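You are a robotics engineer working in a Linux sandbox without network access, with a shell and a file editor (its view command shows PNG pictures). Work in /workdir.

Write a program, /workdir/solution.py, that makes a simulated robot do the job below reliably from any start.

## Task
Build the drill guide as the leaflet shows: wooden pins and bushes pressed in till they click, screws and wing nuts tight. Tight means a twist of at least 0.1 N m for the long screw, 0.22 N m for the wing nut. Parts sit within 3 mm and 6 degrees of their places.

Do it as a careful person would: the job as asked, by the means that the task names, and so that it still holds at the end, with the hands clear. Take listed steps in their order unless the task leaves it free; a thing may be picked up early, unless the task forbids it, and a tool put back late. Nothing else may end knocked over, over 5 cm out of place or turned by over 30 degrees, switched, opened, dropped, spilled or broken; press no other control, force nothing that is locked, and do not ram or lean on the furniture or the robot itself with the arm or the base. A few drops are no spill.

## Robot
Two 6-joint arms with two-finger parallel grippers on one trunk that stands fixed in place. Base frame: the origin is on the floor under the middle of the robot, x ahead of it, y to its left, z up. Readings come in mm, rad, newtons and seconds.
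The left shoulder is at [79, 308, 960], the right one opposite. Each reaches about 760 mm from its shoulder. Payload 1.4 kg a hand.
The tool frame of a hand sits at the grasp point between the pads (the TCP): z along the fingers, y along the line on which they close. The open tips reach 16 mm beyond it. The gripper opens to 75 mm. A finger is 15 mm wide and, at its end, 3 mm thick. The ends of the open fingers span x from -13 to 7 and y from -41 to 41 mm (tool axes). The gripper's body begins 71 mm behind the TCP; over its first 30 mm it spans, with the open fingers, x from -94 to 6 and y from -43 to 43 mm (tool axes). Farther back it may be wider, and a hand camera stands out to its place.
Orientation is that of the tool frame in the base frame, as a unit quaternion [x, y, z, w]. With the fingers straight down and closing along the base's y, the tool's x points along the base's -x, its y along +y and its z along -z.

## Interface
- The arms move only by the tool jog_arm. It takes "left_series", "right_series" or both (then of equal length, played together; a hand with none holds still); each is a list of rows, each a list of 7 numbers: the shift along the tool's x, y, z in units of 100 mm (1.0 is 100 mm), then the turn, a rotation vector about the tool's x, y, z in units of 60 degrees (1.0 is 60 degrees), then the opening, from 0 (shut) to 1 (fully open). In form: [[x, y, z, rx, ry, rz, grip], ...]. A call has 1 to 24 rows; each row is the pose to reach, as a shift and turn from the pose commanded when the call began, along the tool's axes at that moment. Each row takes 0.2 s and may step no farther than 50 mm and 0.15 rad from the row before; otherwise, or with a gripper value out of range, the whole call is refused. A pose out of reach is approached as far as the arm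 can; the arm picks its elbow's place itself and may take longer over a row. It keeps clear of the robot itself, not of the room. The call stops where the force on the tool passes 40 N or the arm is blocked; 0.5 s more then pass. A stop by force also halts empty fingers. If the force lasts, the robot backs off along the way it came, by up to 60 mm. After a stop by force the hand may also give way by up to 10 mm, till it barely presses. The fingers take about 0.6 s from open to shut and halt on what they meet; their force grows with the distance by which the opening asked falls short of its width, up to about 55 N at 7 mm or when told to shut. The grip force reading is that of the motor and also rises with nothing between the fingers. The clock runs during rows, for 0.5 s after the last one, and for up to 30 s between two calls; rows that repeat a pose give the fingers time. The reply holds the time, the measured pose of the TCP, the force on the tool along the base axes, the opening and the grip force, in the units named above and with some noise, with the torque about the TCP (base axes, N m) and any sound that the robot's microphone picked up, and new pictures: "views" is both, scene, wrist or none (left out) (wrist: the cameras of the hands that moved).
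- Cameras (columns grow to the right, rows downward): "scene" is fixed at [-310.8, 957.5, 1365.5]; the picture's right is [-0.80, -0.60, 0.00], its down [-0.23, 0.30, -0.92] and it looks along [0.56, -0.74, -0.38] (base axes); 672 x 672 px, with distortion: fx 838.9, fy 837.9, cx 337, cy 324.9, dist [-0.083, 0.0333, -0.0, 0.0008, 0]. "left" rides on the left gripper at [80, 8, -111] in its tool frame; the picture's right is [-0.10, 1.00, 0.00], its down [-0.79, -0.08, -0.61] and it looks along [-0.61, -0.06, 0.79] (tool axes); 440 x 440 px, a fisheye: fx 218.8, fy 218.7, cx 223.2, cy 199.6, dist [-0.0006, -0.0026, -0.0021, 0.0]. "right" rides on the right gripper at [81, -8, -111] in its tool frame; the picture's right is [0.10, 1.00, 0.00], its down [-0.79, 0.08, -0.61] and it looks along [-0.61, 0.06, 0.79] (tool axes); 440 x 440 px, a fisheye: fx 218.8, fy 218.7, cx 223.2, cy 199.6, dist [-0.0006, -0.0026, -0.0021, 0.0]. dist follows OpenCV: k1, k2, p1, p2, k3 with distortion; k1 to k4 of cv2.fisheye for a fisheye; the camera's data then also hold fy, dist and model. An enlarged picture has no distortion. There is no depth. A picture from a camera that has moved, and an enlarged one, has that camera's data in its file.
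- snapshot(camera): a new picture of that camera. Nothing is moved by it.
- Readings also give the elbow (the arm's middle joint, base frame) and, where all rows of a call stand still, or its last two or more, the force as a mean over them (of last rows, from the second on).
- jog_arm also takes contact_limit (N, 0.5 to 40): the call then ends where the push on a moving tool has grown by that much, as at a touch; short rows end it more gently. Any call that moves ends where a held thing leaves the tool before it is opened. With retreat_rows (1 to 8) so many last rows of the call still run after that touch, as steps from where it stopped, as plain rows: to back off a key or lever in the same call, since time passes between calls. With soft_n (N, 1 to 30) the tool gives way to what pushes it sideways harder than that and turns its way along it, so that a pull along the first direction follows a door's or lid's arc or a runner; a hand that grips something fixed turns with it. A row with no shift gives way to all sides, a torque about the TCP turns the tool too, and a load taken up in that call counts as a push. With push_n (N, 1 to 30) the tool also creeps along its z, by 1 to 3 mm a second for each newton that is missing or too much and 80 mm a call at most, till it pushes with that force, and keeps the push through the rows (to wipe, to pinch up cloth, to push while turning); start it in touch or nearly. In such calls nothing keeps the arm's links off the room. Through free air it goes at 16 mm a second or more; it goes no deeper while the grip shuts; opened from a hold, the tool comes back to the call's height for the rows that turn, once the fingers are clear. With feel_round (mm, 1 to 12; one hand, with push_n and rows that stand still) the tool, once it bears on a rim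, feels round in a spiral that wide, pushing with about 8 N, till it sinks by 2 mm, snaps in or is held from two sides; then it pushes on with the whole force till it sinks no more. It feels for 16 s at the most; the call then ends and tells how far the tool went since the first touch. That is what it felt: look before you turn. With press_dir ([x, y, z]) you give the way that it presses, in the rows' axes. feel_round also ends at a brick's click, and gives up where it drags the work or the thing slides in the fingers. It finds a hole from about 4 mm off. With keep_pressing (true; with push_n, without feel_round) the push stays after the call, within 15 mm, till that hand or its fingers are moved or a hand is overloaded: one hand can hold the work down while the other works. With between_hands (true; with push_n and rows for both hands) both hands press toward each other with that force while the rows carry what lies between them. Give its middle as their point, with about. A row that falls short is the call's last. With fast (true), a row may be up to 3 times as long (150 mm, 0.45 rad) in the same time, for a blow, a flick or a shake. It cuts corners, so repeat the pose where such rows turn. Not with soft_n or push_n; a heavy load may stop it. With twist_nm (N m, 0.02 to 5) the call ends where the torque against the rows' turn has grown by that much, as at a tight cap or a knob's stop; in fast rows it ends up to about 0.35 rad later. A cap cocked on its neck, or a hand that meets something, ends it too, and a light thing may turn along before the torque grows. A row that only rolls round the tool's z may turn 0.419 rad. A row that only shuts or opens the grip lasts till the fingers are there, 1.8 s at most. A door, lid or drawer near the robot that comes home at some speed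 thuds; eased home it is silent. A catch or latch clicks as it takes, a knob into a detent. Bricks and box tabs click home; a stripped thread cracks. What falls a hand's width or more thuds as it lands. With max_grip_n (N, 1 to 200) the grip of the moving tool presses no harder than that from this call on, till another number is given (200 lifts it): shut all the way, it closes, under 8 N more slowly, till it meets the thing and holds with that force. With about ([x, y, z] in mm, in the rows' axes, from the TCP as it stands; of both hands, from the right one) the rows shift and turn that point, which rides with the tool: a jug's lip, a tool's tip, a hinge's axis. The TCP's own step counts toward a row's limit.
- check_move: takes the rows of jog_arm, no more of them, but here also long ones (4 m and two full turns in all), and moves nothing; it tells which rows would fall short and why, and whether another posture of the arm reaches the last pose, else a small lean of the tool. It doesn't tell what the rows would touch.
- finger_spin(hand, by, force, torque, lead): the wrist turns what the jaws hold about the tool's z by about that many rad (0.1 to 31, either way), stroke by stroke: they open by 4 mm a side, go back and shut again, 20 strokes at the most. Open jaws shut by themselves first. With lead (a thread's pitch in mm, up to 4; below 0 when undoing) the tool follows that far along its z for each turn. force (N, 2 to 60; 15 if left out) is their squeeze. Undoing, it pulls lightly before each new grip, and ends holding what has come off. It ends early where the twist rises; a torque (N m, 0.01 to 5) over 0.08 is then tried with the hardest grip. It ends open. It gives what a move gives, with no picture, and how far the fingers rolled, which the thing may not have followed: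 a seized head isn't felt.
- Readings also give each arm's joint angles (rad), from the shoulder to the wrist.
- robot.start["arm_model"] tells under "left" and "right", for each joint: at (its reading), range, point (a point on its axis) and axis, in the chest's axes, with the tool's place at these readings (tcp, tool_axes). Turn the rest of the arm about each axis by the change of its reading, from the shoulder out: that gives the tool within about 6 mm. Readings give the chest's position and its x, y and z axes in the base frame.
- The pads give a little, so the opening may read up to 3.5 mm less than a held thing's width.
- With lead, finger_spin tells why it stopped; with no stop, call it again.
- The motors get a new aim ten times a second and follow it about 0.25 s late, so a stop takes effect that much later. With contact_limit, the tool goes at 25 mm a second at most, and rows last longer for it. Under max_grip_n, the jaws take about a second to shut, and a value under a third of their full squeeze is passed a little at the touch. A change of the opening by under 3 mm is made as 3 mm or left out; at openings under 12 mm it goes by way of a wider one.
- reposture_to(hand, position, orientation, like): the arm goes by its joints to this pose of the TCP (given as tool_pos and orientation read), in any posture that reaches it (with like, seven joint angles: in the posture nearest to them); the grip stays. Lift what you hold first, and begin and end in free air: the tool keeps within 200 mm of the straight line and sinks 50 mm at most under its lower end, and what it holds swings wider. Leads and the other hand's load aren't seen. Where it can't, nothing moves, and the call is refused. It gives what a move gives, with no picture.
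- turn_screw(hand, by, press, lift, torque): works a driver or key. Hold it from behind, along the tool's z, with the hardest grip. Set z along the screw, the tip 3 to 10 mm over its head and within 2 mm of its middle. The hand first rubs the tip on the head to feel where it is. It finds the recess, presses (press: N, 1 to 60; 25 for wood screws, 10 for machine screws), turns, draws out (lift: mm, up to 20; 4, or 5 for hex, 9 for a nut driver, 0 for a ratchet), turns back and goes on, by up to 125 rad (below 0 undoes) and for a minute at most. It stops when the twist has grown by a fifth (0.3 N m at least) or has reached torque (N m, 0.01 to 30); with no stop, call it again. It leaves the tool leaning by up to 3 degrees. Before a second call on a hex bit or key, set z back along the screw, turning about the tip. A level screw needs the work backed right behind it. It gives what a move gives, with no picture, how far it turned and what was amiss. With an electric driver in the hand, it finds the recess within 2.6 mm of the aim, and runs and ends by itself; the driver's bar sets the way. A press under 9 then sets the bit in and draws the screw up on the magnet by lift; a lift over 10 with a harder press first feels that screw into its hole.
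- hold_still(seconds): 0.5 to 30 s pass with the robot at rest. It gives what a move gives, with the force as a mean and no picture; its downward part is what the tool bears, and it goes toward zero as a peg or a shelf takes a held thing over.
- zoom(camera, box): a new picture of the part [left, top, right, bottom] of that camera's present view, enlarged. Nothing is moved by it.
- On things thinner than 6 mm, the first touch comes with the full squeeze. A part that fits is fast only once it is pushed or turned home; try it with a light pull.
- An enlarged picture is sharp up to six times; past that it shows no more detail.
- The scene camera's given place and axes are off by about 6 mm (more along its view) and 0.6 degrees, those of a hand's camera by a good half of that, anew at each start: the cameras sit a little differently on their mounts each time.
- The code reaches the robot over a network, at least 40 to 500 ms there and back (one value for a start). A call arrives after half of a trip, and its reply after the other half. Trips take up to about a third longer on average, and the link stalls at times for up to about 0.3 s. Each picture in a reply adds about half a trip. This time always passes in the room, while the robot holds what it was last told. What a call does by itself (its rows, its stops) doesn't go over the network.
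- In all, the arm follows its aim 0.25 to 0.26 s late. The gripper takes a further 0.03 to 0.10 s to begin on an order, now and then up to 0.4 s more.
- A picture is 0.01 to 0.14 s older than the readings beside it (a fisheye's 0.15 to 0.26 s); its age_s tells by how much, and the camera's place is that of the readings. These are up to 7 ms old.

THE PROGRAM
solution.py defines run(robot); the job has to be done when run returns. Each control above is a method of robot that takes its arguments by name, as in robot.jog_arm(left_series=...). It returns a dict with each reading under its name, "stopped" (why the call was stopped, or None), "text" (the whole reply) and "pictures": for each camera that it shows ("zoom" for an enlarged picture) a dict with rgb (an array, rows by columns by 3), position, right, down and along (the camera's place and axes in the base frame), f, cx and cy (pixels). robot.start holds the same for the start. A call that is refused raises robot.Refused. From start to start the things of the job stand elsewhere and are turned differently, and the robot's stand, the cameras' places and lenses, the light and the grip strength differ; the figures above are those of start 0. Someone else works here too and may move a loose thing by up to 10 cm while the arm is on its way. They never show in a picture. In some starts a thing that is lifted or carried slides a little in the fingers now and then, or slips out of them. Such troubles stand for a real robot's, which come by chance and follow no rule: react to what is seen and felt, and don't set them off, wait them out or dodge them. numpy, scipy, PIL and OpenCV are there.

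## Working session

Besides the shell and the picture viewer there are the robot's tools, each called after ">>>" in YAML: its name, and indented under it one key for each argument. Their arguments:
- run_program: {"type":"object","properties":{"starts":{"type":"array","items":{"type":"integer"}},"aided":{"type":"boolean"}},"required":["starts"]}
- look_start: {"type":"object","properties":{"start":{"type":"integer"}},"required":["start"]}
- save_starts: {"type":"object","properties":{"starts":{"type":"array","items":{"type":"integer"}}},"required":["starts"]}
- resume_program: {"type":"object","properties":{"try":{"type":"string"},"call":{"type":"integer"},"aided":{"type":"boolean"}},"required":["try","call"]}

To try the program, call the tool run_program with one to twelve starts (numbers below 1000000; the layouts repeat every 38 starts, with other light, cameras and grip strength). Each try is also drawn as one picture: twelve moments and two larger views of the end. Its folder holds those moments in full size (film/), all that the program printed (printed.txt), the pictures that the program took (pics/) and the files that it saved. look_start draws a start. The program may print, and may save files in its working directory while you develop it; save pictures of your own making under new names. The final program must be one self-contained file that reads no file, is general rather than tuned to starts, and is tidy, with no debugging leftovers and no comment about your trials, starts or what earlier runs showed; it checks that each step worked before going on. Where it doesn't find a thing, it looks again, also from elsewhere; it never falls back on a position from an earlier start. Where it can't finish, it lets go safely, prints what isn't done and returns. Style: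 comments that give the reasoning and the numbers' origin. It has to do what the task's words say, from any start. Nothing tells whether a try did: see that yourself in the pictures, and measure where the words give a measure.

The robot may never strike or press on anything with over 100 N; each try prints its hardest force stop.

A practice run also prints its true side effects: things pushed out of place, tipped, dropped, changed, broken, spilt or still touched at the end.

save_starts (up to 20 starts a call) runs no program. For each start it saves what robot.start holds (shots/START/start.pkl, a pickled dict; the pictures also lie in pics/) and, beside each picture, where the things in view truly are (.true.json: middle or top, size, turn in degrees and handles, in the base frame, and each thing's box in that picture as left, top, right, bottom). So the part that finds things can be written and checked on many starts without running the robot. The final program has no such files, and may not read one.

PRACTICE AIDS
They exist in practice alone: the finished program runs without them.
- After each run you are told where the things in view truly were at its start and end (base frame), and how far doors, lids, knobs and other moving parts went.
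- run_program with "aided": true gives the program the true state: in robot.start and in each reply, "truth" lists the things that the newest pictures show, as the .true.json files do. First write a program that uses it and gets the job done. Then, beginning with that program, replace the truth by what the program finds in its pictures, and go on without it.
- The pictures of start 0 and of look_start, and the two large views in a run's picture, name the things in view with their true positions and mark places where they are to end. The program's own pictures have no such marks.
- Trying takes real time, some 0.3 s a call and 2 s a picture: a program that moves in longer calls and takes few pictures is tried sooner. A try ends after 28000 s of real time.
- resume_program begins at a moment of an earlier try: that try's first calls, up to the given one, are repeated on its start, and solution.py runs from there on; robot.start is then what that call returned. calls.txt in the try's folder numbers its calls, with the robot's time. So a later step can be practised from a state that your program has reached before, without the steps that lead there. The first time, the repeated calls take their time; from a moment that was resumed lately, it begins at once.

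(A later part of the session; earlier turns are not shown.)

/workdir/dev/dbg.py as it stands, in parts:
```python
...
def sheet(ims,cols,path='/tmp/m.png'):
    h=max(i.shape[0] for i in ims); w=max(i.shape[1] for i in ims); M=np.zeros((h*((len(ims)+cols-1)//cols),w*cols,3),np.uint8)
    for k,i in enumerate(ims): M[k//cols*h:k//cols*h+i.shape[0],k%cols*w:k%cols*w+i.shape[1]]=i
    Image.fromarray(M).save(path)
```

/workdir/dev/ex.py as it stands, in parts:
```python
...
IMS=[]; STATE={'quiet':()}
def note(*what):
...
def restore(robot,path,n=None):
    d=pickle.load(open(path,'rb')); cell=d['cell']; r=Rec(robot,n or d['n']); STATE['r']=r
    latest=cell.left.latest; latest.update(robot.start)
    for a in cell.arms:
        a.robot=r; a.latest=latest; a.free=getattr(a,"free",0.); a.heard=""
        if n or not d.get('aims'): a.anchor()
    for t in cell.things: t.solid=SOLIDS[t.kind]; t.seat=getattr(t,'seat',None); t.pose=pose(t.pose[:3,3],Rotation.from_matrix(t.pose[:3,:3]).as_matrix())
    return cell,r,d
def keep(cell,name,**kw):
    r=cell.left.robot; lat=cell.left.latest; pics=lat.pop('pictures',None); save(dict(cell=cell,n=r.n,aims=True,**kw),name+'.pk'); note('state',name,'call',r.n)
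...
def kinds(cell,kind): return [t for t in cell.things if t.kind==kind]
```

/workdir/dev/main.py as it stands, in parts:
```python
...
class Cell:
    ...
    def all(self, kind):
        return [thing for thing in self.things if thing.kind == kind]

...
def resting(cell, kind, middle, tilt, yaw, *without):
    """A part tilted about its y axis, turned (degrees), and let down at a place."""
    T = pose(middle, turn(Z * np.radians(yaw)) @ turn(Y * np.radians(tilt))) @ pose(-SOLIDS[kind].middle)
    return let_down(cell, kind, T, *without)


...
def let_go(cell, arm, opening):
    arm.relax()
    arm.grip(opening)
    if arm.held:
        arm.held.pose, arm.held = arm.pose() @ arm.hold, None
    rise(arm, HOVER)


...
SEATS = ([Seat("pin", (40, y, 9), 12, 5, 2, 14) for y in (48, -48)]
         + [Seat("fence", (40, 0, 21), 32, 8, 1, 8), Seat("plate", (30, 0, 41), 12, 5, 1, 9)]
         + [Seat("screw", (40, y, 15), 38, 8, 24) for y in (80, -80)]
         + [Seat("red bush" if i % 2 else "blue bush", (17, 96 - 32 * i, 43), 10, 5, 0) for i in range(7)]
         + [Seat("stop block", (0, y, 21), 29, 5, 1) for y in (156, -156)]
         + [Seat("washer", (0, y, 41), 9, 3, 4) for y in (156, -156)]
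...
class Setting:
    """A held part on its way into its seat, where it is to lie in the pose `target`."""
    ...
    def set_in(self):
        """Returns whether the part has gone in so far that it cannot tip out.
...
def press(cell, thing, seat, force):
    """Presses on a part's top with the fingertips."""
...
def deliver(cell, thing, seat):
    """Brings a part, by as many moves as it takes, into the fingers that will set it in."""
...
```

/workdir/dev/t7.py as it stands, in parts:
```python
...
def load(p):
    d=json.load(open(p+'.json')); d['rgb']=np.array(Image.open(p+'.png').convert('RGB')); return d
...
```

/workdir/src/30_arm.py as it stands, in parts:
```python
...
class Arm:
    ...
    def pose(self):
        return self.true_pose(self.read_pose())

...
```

```bash
cd /workdir; cat src/78_turning.py src/80_staging.py; cat dev/ex.py; cat solution.py; cat build.py dev/edit.py
```

```text
# ======================================================================================
# Turning screws and nuts
# ======================================================================================

STEP = 8  # degrees of a stroke per row, just under the most that a row may turn


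def stroke_for(cell, thing, centre, opening, span):
    """The arm and the tool poses of an easy clockwise stroke of the fingertips round a point.

    The more the hand leans, the farther it reaches, but the less of its pads is on the part.
    """
    obstacles, best = cell.obstacles(thing), (-np.inf, None, None)
    for arm, lean in itertools.product(cell.arms, (10, 16, 22, 28)):
        tools = np.array([pose(centre - R @ TIP, R) for R in (hand_axes(yaw, lean) for yaw in range(200, -200, -STEP))])
        slacks = arm.slack(tools)
        free = [slack > 0.08 and obstacles.around(arm, shifted(T, 3 * Z), opening) > 0.2 for T, slack in zip(tools, slacks)]
        for first in range(len(tools)):
            count = min((free[first:] + [False]).index(False), span // STEP + 1)
            worth = count - lean + 10 * min(slacks[first:first + count].min(initial=1), 0.3)
            if count > 5 and worth > best[0]:
                best = worth, arm, tools[first:first + count]
    if best[1] is None:
        raise Trouble(f"no hand can turn the {thing.kind}")
    return best[1:]


def tighten_screw(cell, thing, seat):
    """Turns a screw by its head, with the fingertips on the plate, till it will go no farther.

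    The pads slip on the head at about 0.14 N m. That is over the twist that is asked and
    does the thread no harm, so the screw is tight once strokes meet 0.1 N m from their start.
    """
    under_head = place(cell.all("board")[0].pose @ seat.local, 38 * Z)
    arm, tools = stroke_for(cell, thing, under_head, 20, 160)
    arm.opening = 24
    cell.travel(arm, shifted(tools[0], 20 * Z))
    height, _ = measure(cell, arm, thing, seat)
    tools = pose(place(cell.all("board")[0].pose @ seat.local, 38 * Z) - under_head) @ tools
    arm.opening = 20
    arm.follow(arm.line(shifted(tools[0], 7 * Z), 5))
    arm.trim(shifted(tools[0], 7 * Z), up=4)
    tools = pose(-Z * lower(arm, tools[0], 5, 1.8)) @ tools
    pressed, turned, stops = pose(-1.5 * Z) @ tools, 0, 0
    while stops < 3 and turned < 9 * 360:
        width = arm.grip(0)
        stopped = arm.follow(pressed[1:], wait=0, twist_nm=0.1)
        reached = int(np.argmin([gap(arm.pose(), T)[1] for T in tools]))
        note("stroke", turned, width, reached, (arm.pose() - tools[reached])[:3, 3], arm.bearing(), bool(stopped))
        turned, stops = turned + STEP * reached, (stops + 1 if stopped else 0)
        if stopped:
            arm.follow(pressed[reached:reached + 4])
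        arm.grip(20)
        arm.follow(pressed[reached::-1])
        if arm.pose()[2, 3] > tools[0][2, 3] + 1:
            lower(arm, tools[0], 0.5, 1.8)
    rise(arm, 20)
    return stops >= 3 and measure(cell, arm, thing, seat)[0] < 2


# ======================================================================================
# Getting a part into a hand that can build it in
# ======================================================================================

# Tilts (degrees) from which a part settles upright when it is let go: half of what would tip it.
RIGHTS_ITSELF = {"wing nut": (0, -11, 11, -22, 22), "blue bush": (0, -7, 7), "red bush": (0, -7, 7)}


def free_spots(cell, thing, avoid=()):
    """Places for a small part on the mat or on the board's near strip, and how crowded each is."""
    board = cell.all("board")[0]
    pieces = [place(other.pose, part) for other in cell.things if other is not thing for part in other.solid.parts
              if part is not board.solid.parts[0]] + FURNITURE + list(avoid)
    on_mat = block(np.arange(MAT_X[0] + 25, 600, 25), np.arange(MAT_Y[0] + 35, MAT_Y[1] - 30, 25), (MAT,))
    on_board = place(board.pose, block((-38,), np.arange(-100, 101, 25), (21,)))
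    rooms = [distance_plan(around)[tuple(np.rint(points[:, :2] - (PLAN_X[0], PLAN_Y[0])).astype(int).T)]
             for points, around in ((on_mat, pieces + [place(board.pose, board.solid.corners)]), (on_board, pieces))]
    points, room = np.vstack([on_mat, on_board]), np.concatenate(rooms) - thing.solid.radius
    return points[room > 8], 2 * np.maximum(1 - room[room > 8] / 40, 0) ** 2


def upright_stands(cell, thing, seat):
    """Places where a part may stand and wait, each costed by how easily it then gets to its seat."""
    points, crowding = free_spots(cell, thing)
    goal = seat.poses(cell)[:1, :3, 3]
    costs = crowding + np.min([ease(arm, points) + ease(arm, goal, fine_strain) for arm in cell.arms], 0)
    good = costs < costs.min() + 3
    poses, totals = [], []
    for tilt, yaw in itertools.product(RIGHTS_ITSELF.get(thing.kind, (0,)), range(0, 360, 30)):
        T = resting(cell, thing.kind, points[0], tilt, yaw, thing)
        poses += [shifted(T, point - points[0]) for point in points[good]]
        totals += list(costs[good] + abs(tilt) / 12)
    return Places(cell, thing, poses, totals)


def lying_stands(cell, thing, places):
    """Places where a part may lie and wait, each costed by the grasp that then takes it to `places`.

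    To end upright it has to be taken with the hand leaning far over, so its heading matters.
    """
    points, crowding = free_spots(cell, thing)
    shape = resting(cell, thing.kind, Z * TABLE, 86 if thing.kind == "screw" else 90, 0, thing)
    moves = np.array([flat_pose(*(point - Z * TABLE), yaw) for point in points for yaw in np.arange(24) * np.pi / 12])
    tools, parts, widths, costs = candidates(Thing(thing.kind, shape), (0,))
    usable = np.nonzero((costs < 0.7) & (lowest_of_hand(tools, widths) > TABLE + 0.3))[0]
    onward = []
    for arm in cell.arms:
        holds = [(i, inverse(tools[i]) @ parts[i]) for i in usable]
        holds.sort(key=lambda pair: costs[pair[0]] + places.bounds(arm, pair[1]).min())
        onward += [(arm, i, costs[i] + places.best(arm, hold, widths[i] + 6)[0]) for i, hold in holds[:10]]
    totals = np.array([cost + strain(arm, moves @ tools[i]) for arm, i, cost in onward]) + np.repeat(crowding, 24)
    fetching = np.min([ease(arm, points) + ease(arm, thing.middle[None]) for arm in cell.arms], 0)
    poses, worths = [], []
    for k in np.argsort(totals.min(0) + np.repeat(fetching, 24))[:40]:
        arm, i, _ = onward[totals[:, k].argmin()]
        worth = totals[:, k].min() + cramp(places.obstacles, arm, moves[k] @ tools[i], widths[i] + 10)
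        # Rolled over it lies the same, but can be put there from another hold.
        poses += [moves[k] @ shape, moves[k] @ shape @ flat_pose(0, 0, 0, np.pi)]
        worths += [worth, worth]
    return Places(cell, thing, poses, worths)


def plan(cell, thing, seat, moves):
    """The next move of a part: a grasp, its places, and whether they are the seat. None if there is none.

    moves: how often it has been put down already. Each time makes another one less welcome.
    """
    options, bother = [], 2.5 + 3 * moves

    def consider(places, extra):
        grasp = choose_grasp(cell, thing, places)
        if grasp:
            options.append((grasp.cost + extra, grasp, places, not extra))

    def wanting(level):
        return not options or min(option[0] for option in options) > level

    places = Places(cell, thing, seat.poses(cell), early=seat.early, measure=fine_strain)
    consider(places, 0)
    if thing.kind not in SLABS + ("screw",) and wanting(bother):
        places, bother = upright_stands(cell, thing, seat), bother
        consider(places, bother)
        bother += 2.5
    if 90 in TILTS[thing.kind] + (90,) * (thing.kind == "screw") and wanting(bother + 5):
        consider(lying_stands(cell, thing, places), bother)
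    note("plan", thing.kind, thing.middle, round(tilt_of(thing.pose)), [(round(float(o[0]), 1), o[1].arm.name[0], round(lean_of(o[1].pose)), o[3]) for o in options])
    return min(options, key=lambda option: option[0])[1:] if options else None


def deliver(cell, thing, seat):
    """Brings a part, by as many moves as it takes, into the fingers that will set it in."""
    moves = 0
    for _ in range(9):
        step = plan(cell, thing, seat, moves)
        if step is None:
            raise Trouble(f"no hand gets at the {thing.kind} at {thing.middle.round()}")
        grasp, places, last = step
        if take(cell, thing, grasp):
            target = places.best(grasp.arm, grasp.hold, grasp.width + 6)[1]
            if last:
                return grasp, target
            put_down(cell, grasp.arm, target, grasp.width + 12)
            moves += 1
    raise Trouble(f"the {thing.kind} could not be taken")


"""dev-only: restore a saved cell in a resumed run; notes go to the printout and to picture sheets"""
import sys,time,pickle; sys.path.insert(0,'/workdir/dev')
import main
from main import *
from rec import *
from dbg import draw,sheet
np.set_printoptions(precision=1,suppress=True,linewidth=170)
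IMS=[]; STATE={'quiet':()}
def note(*what):
    out=[]; pics=[]
    for w in what:
        if isinstance(w,tuple) and len(w) and isinstance(w[0],View): pics.append(w)
        elif isinstance(w,(float,np.floating)): out.append('%.2f'%w)
        else: out.append(str(w))
    r=STATE.get('r'); line=f"[{r.n if r else ''}] "+' '.join(out)
    for w in pics:
        items=[(w[i],w[i+1],c) for i,c in zip(range(1,len(w),2),((0,255,0),(255,0,255),(0,255,255)))]
        IMS.append(cv2.resize(draw(w[0],items,text=line[:50]),(440,440))); line+=f' #{len(IMS)-1}'
        cv2.imwrite(f'n{len(IMS)-1:03d}.jpg',IMS[-1][...,::-1]); 
        if STATE.get('views') and len(w)>1:
            v=copy.copy(w[0]); v.field=None; v.arm=None; pickle.dump((what[:2] if isinstance(what[1],str) else what[:1],v,w[2]),open(f'v{len(IMS)-1:03d}.pk','wb'))
        if STATE.get('lean'): IMS[-1]=None
    if r: r.log.write('  NOTE '+line+'\n'); r.log.flush()
    if str(what[0]) not in STATE['quiet']: print(line)
main.note=note
def restore(robot,path,n=None):
    d=pickle.load(open(path,'rb')); cell=d['cell']; r=Rec(robot,n or d['n']); STATE['r']=r
    latest=cell.left.latest; latest.update(robot.start)
    for a in cell.arms:
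        a.robot=r; a.latest=latest; a.free=getattr(a,"free",0.); a.heard=""
        if n or not d.get('aims'): a.anchor()
    for t in cell.things: t.solid=SOLIDS[t.kind]; t.seat=getattr(t,'seat',None); t.pose=pose(t.pose[:3,3],Rotation.from_matrix(t.pose[:3,:3]).as_matrix())
    return cell,r,d
def keep(cell,name,**kw):
    r=cell.left.robot; lat=cell.left.latest; pics=lat.pop('pictures',None); save(dict(cell=cell,n=r.n,aims=True,**kw),name+'.pk'); note('state',name,'call',r.n)
def desc(T): return np.r_[T[:3,3],np.degrees(turn_vector(T))]
def extra(arm):
    t=arm.latest['text']; return [l[:110] for l in t.split('\n') if not l.startswith(('left_','right_','chest','time','left joints','right joints','stops so far'))]
def kinds(cell,kind): return [t for t in cell.things if t.kind==kind]
import sys; sys.path.insert(0,'/workdir/dev')
from ex import *
STATE['quiet']=('lower','slide','push','in hand','work','look','stroke','state','pressed','felt'); STATE['views']=False
def run(robot):
  try:
    cell,r,d=restore(robot,'/workdir/runs/050_start1/a7.pk'); board=kinds(cell,'board')[0]
    seat=SEATS[7]; g=d['g']; arm=g.arm; t=arm.held
    S=Setting(cell,arm,seat,d['target']); S.feel_level()
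    def st(): return np.r_[(arm.pose()@arm.hold-S.entry())[:3,3]+Z*FLEX*(arm.bearing()-arm.free),arm.bearing()-arm.free]
    u=unit((S.entry()-S.mouth()@arm.eye())[:3,3]*(1,1,0))
    for off in ((1,0),(0,1),(-1,0),(0,-1),(.7,.7),(-.7,.7)):
      for how in 'ABC':
        arm.relax(); arm.follow([blend(arm.pose(),shifted(S.mouth(),5*Z),s) for s in (.3,.6,1)])
        if how=='A':
            view=S.picture(); look_in_hand(arm,view,False); sight_work(cell,t.kind,[view],S.entry()[:3,3],.1,3)
        goal=shifted(S.mouth(),(*off,0)); foot=place(goal@arm.hold,2.3*Z)
        tilt=np.cross(Z,u)*np.radians(6)   # top leans along u: the low edge is on the +u side
        if how=='B': goal=swung(goal,foot,tilt); arm.follow([shifted(goal,4*Z)])
        arm.trim(shifted(goal,4*Z),.5,5,4)
        lower(arm,goal,6,2.2); out=[st()]
        if how=='A':
            for a in (8,14):
                arm.send([arm.aim_moved(a*k*v) for v in circle(1,0,count=8)[[0,2,1,3]] for k in (.5,1,0,-1,0)]+[arm.aim]*2); out.append(st())
        if how=='B':
            arm.nudge(8*u,rows=3); out.append(st())
            A=arm.aim; c=place(arm.read_pose()@arm.hold,2.3*Z)
            arm.send([swung(A,c,-tilt*k/4) for k in (1,2,3,4,4,4)]); out.append(st())
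        if how=='C':
            c=place(arm.read_pose()@arm.hold,2.3*Z); A=arm.aim
            for a in (4,8):
                arm.send([swung(A,c,v*np.radians(a)) for v in circle(1,0,count=8)]*2+[A]*3); out.append(st())
        lower(arm,goal,6,4,True); out.append(st())
        note(how,off,*out)
  finally: sheet(IMS[-12:],6,'m.png')
import glob,sys
src=''.join(open(f).read() for f in sorted(glob.glob('/workdir/src/[0-9]*.py')))
open('/workdir/dev/main.py','w').write(src.rstrip()+'\n')
def cut(f,a,b,new):
    f='/workdir/src/'+f; s=open(f).read(); i=s.index(a); j=s.index(b,i) if b else len(s); open(f,'w').write(s[:i]+new+s[j:])
def sub(f,a,b):
    f='/workdir/src/'+f; s=open(f).read(); assert s.count(a)==1,(f,a,s.count(a)); open(f,'w').write(s.replace(a,b))
```

```bash
cd /workdir; cat dev/rec.py dev/dbg.py dev/show.py dev/t11.py dev/t9.py; ls runs | tail -20; ls runs/049_start1 | head -30; ls runs/014_start1
```

```text
"""dev-only proxy: counts calls, keeps truth, saves state"""
import pickle,os,sys,time
import numpy as np
class Rec:
    def __init__(s,robot,n0=0):
        s.r=robot; s.start=robot.start; s.Refused=robot.Refused; s.n=n0; s.truth=list(robot.start.get('truth') or []); s.log=open('log.txt','a')
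    def __getattr__(s,name):
        if name.startswith('__'): raise AttributeError(name)
        f=getattr(s.r,name)
        def call(**kw):
            r=f(**kw); s.n+=1
            if r.get('truth'): s.truth+=r['truth']; s.last_truth=r['truth']
            h='left' if 'left_series' in kw or kw.get('hand')=='left' or kw.get('camera')=='left' else 'right'
            if name not in('snapshot','zoom'):
                opt={k:v for k,v in kw.items() if 'series' not in k}; rows=kw.get(h+'_series',[])
                extra={k:v for k,v in r.items() if not k.startswith(('left_','right_','chest')) and k not in('text','pictures','time','truth') and v is not None}
                s.log.write(f"{s.n} {name} {h[0]} n={len(rows)} {np.round(np.array(rows[-1])*[100,100,100,60,60,60,75],1).tolist() if rows else ''} {opt} -> t={r.get('time')} p={r.get(h+'_tool_pos')} F={r.get(h+'_contact_force')} T={r.get(h+'_ft_torque')} w={r.get(h+'_gripper_width')}/{r.get(h+'_grasp_force')} {extra}\n")
            else: s.log.write(f"{s.n} {name} {h[0]}\n")
            s.log.flush(); return r
        return call
    def __getstate__(s): return {'n':s.n}
    def __setstate__(s,d): s.__dict__.update(d)
def save(obj,name): pickle.dump(obj,open(name,'wb'))
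import pickle,glob,sys,time,os
import main
from main import *
from PIL import Image
np.set_printoptions(precision=2,suppress=True,linewidth=170)
class R: pass
def fake(s):
    r=R(); r.start=pickle.load(open(f'/workdir/shots/{s}/start.pkl','rb')); latest=dict(r.start)
    return [Arm(r,h,latest) for h in('left','right')]
def draw(view,items=(),up=1,text=None,gain=None):
    im=view.rgb.copy()
    if gain: im=np.clip(255*(im/255.)**gain,0,255).astype(np.uint8)
    if up!=1: im=cv2.resize(im,None,fx=up,fy=up,interpolation=cv2.INTER_CUBIC)
    for it in items:
        solid,T=it[:2]; col=it[2] if len(it)>2 else (0,255,0)
        p,_=visible_edges(solid,T,view,it[3] if len(it)>3 else (),600)
        for u in (view.pixels(place(T,p))+.5)*up-.5: cv2.circle(im,tuple(np.rint(u).astype(int).tolist()),0 if up==1 else 1,col,-1)
    if text: cv2.putText(im,text,(3,14),0,.45,(255,255,0))
    return im
def sheet(ims,cols,path='/tmp/m.png'):
    h=max(i.shape[0] for i in ims); w=max(i.shape[1] for i in ims); M=np.zeros((h*((len(ims)+cols-1)//cols),w*cols,3),np.uint8)
    for k,i in enumerate(ims): M[k//cols*h:k//cols*h+i.shape[0],k%cols*w:k%cols*w+i.shape[1]]=i
    Image.fromarray(M).save(path)
import sys,cv2,numpy as np
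run=sys.argv[1]; cols=int(sys.argv[2]); ks=[int(a) for a in sys.argv[3:]]
ims=[cv2.imread(f'/workdir/runs/{run}/n{k:03d}.jpg') for k in ks]
M=np.zeros((440*((len(ims)+cols-1)//cols),440*cols,3),np.uint8)
for k,i in enumerate(ims): M[k//cols*440:k//cols*440+440,k%cols*440:k%cols*440+440]=i
cv2.imwrite('/tmp/m.png',M)
# recalibrate saved surveys with the corrected fingertips; find the parts again
from ex import *
for s in map(int,sys.argv[1:]):
    d=pickle.load(open(f'../runs/014_start{s}/survey.pk','rb')); cell,views,fingers=d['cell'],d['views'],d['fingers']
    old=pickle.load(open(f'../runs/014_start{s}/found.pk','rb'))
    fingers=[(v,n,p-(.7,0,1.5),*r) for v,n,p,*r in fingers]
    poses,miss,_=calibrate(cell,views,fingers)
    cell.things=[Thing(k,T) for k,T in poses.items()]
    cell.things+=[Thing('pin',pose(p)) for p in PIN_PLACES]+[Thing('washer',pose(p)) for p in WASHER_PLACES]
    for kind,n in (('stop block',2),('blue bush',4),('red bush',3),('index pin',1),('wing nut',2),('screw',2)): cell.things+=find_parts(cell,kind,n,views)[:n]
    pickle.dump(dict(cell=cell,n=old['n']),open(f'../runs/014_start{s}/found2.pk','wb'))
    print(s,round(miss,2),[(a.eye()-b.eye())[:3,3] for a,b in zip(cell.arms,old['cell'].arms)],len(cell.things))
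from ex import *
cell=pickle.load(open('/workdir/runs/040_start1/b3.pk','rb'))['cell']
for t in cell.things: t.solid=SOLIDS[t.kind]
for seat in SEATS[4:]:
    t=[t for t in cell.all(seat.kind) if not t.seat][0]
    for m in range(4):
        t0=time.time(); p=plan(cell,t,seat,m)
        if not p: print('NONE'); break
        g,places,direct=p; c,T=places.best(g.arm,g.hold,g.width+6); tool=T@inverse(g.hold)
        print('   ->',g.arm.name,'direct' if direct else 'stage',place(T,t.solid.middle),round(tilt_of(T)),'lean',round(lean_of(tool)),'yaw',round(np.degrees(heading(-tool[:3,0]))),'pad',place(g.hold,np.zeros(3)),'t',round(time.time()-t0,1))
        t.pose=T
        if direct: break
    t.pose=seat.poses(cell)[0]; t.seat=seat
034_start0
035_start1
036_start1
037_start1
038_start1
039_start1
040_start1
041_start1
042_start1
043_start1
044_start1
045_start1
046_start0
047_start1
048_start1
049_start1
050_start1
051_start1
052_start1
053_start1
calls.txt
d5.pk
film
film.png
log.txt
m.png
n000.jpg
n001.jpg
n002.jpg
n003.jpg
n004.jpg
pics
printed.txt
solution.py
v000.pk
v001.pk
v002.pk
v003.pk
v004.pk
cal.pk
calls.txt
film
film.png
found.pk
found2.pk
log.txt
pics
printed.txt
solution.py
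survey.pk
```

```bash
cd /workdir; python build.py; cat > solution.py <<'EOF'
import sys; sys.path.insert(0,'/workdir/dev')
from ex import *
STATE['quiet']=('lower','slide','push','in hand','work','look','stroke','state','pressed','felt'); STATE['views']=False
def run(robot):
  try:
    cell,r,d=restore(robot,'/workdir/runs/049_start1/d5.pk'); board=kinds(cell,'board')[0]
    new=pickle.load(open('/workdir/runs/014_start1/found2.pk','rb'))['cell']
    for a,b in zip(cell.arms,new.arms): a.errors=b.errors
    kinds(cell,'index pin')[0].pose=resting(cell,'index pin',np.array([393,92,750.]),80,150)
    for i in range(6,10):
        seat=SEATS[i]; t=[t for t in cell.all(seat.kind) if not t.seat][0]
        g,target=deliver(cell,t,seat); keep(cell,f'e{i}a',g=g,target=target)
        ok=Setting(cell,g.arm,seat,target).set_in(); let_go(cell,g.arm,g.width+12); t.seat=seat; t.pose=board.pose@seat.local
        note('set',i,ok); keep(cell,f'e{i}b')
        if ok: note('result',press(cell,t,seat,32),[a.heard.split() for a in cell.arms]); keep(cell,f'e{i}c')
        else: break
  finally: sheet(IMS[-24:],6,'m.png')
EOF
```

```text
(no output)
```

>>> resume_program:
  try: "049_start1"
  call: 871

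```text
start 1: the program ran to its end; ended at 1628 s after 81 calls; force stops 0; side effects: none; picture: runs/054_start1/film.png
truly, at the start (base frame, mm): guide fence middle [355.0, -112.0, 752.0], turned -90.0 degrees; bush plate middle [285.0, -112.0, 748.0], turned -90.0 degrees; stop block middle [263.0, -304.0, 752.0], turned 74.0 degrees; wide washer middle [375.0, -362.0, 753.0], turned -90.0 degrees; stop block middle [256.0, -367.0, 752.0], turned 109.0 degrees; wide washer middle [375.0, -422.0, 753.0], turned -90.0 degrees; index pin middle [286.0, 70.0, 762.0], turned 119.0 degrees; blue drill bush middle [235.0, 220.0, 752.0], turned -147.0 degrees; red drill bush middle [265.0, 158.0, 752.0], turned 107.0 degrees; blue drill bush middle [332.0, 207.0, 753.0], turned -84.0 degrees; red drill bush middle [465.0, 236.0, 752.0], turned 31.0 degrees; blue drill bush middle [237.0, 305.0, 752.0], turned 131.0 degrees; red drill bush middle [379.0, 158.0, 752.0], turned 106.0 degrees; blue drill bush middle [230.0, 162.0, 752.0], turned 78.0 degrees; locating pin middle [425.0, 288.0, 764.0], turned -90.0 degrees; long screw middle [260.0, 34.0, 746.0], turned -19.0 degrees
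truly, at the end (base frame, mm): guide fence middle [509.0, -112.0, 773.0], turned -90.0 degrees; bush plate middle [500.0, -112.0, 789.0], turned -90.0 degrees; stop block middle [263.0, -304.0, 752.0], turned 74.0 degrees; wide washer middle [375.0, -362.0, 753.0], turned -90.0 degrees; stop block middle [256.0, -367.0, 752.0], turned 109.0 degrees; wide washer middle [375.0, -422.0, 753.0], turned -90.0 degrees; index pin middle [293.0, 92.0, 750.0], turned 150.0 degrees; blue drill bush middle [235.0, 220.0, 752.0], turned -147.0 degrees; red drill bush middle [265.0, 158.0, 752.0], turned 107.0 degrees; blue drill bush middle [335.0, 208.0, 751.0], turned -90.0 degrees; red drill bush middle [465.0, 236.0, 752.0], turned 31.0 degrees; blue drill bush middle [497.0, -20.0, 805.0], turned 35.0 degrees; red drill bush middle [379.0, 158.0, 752.0], turned 106.0 degrees; blue drill bush middle [230.0, 162.0, 752.0], turned 78.0 degrees; locating pin middle [509.0, -160.0, 773.0], turned 7.0 degrees; long screw middle [510.0, -32.0, 778.0], turned 63.0 degrees
[871] plan blue bush [336.4 306.3 753.9] 7 [(0.4, 'l', 15, True)]
[875] plan blue bush [337.  300.6 753.9] 0 [(0.9, 'l', 21, True)]
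[883] grip 16.50 18 [-0.1 -0.4  1.4] [ 0.3  0.2 -0. ]
[902] hop [-5.1  0.6 -1.4] 0.37
[913] hop [-4.4  0.8 -2.5] 1.06
[920] hop [-4.7  0.7 -1.8] 0.85
[927] hop [-4.3  0.7 -2.3] 1.52
[930] pushed [-5.   1.1 -3. ] 0.84 #12
[940] hop [-2.1  0.3  5.4] -6.72
[949] hop [-1.5  1.9  7. ] -8.14
[952] set 6 False
```

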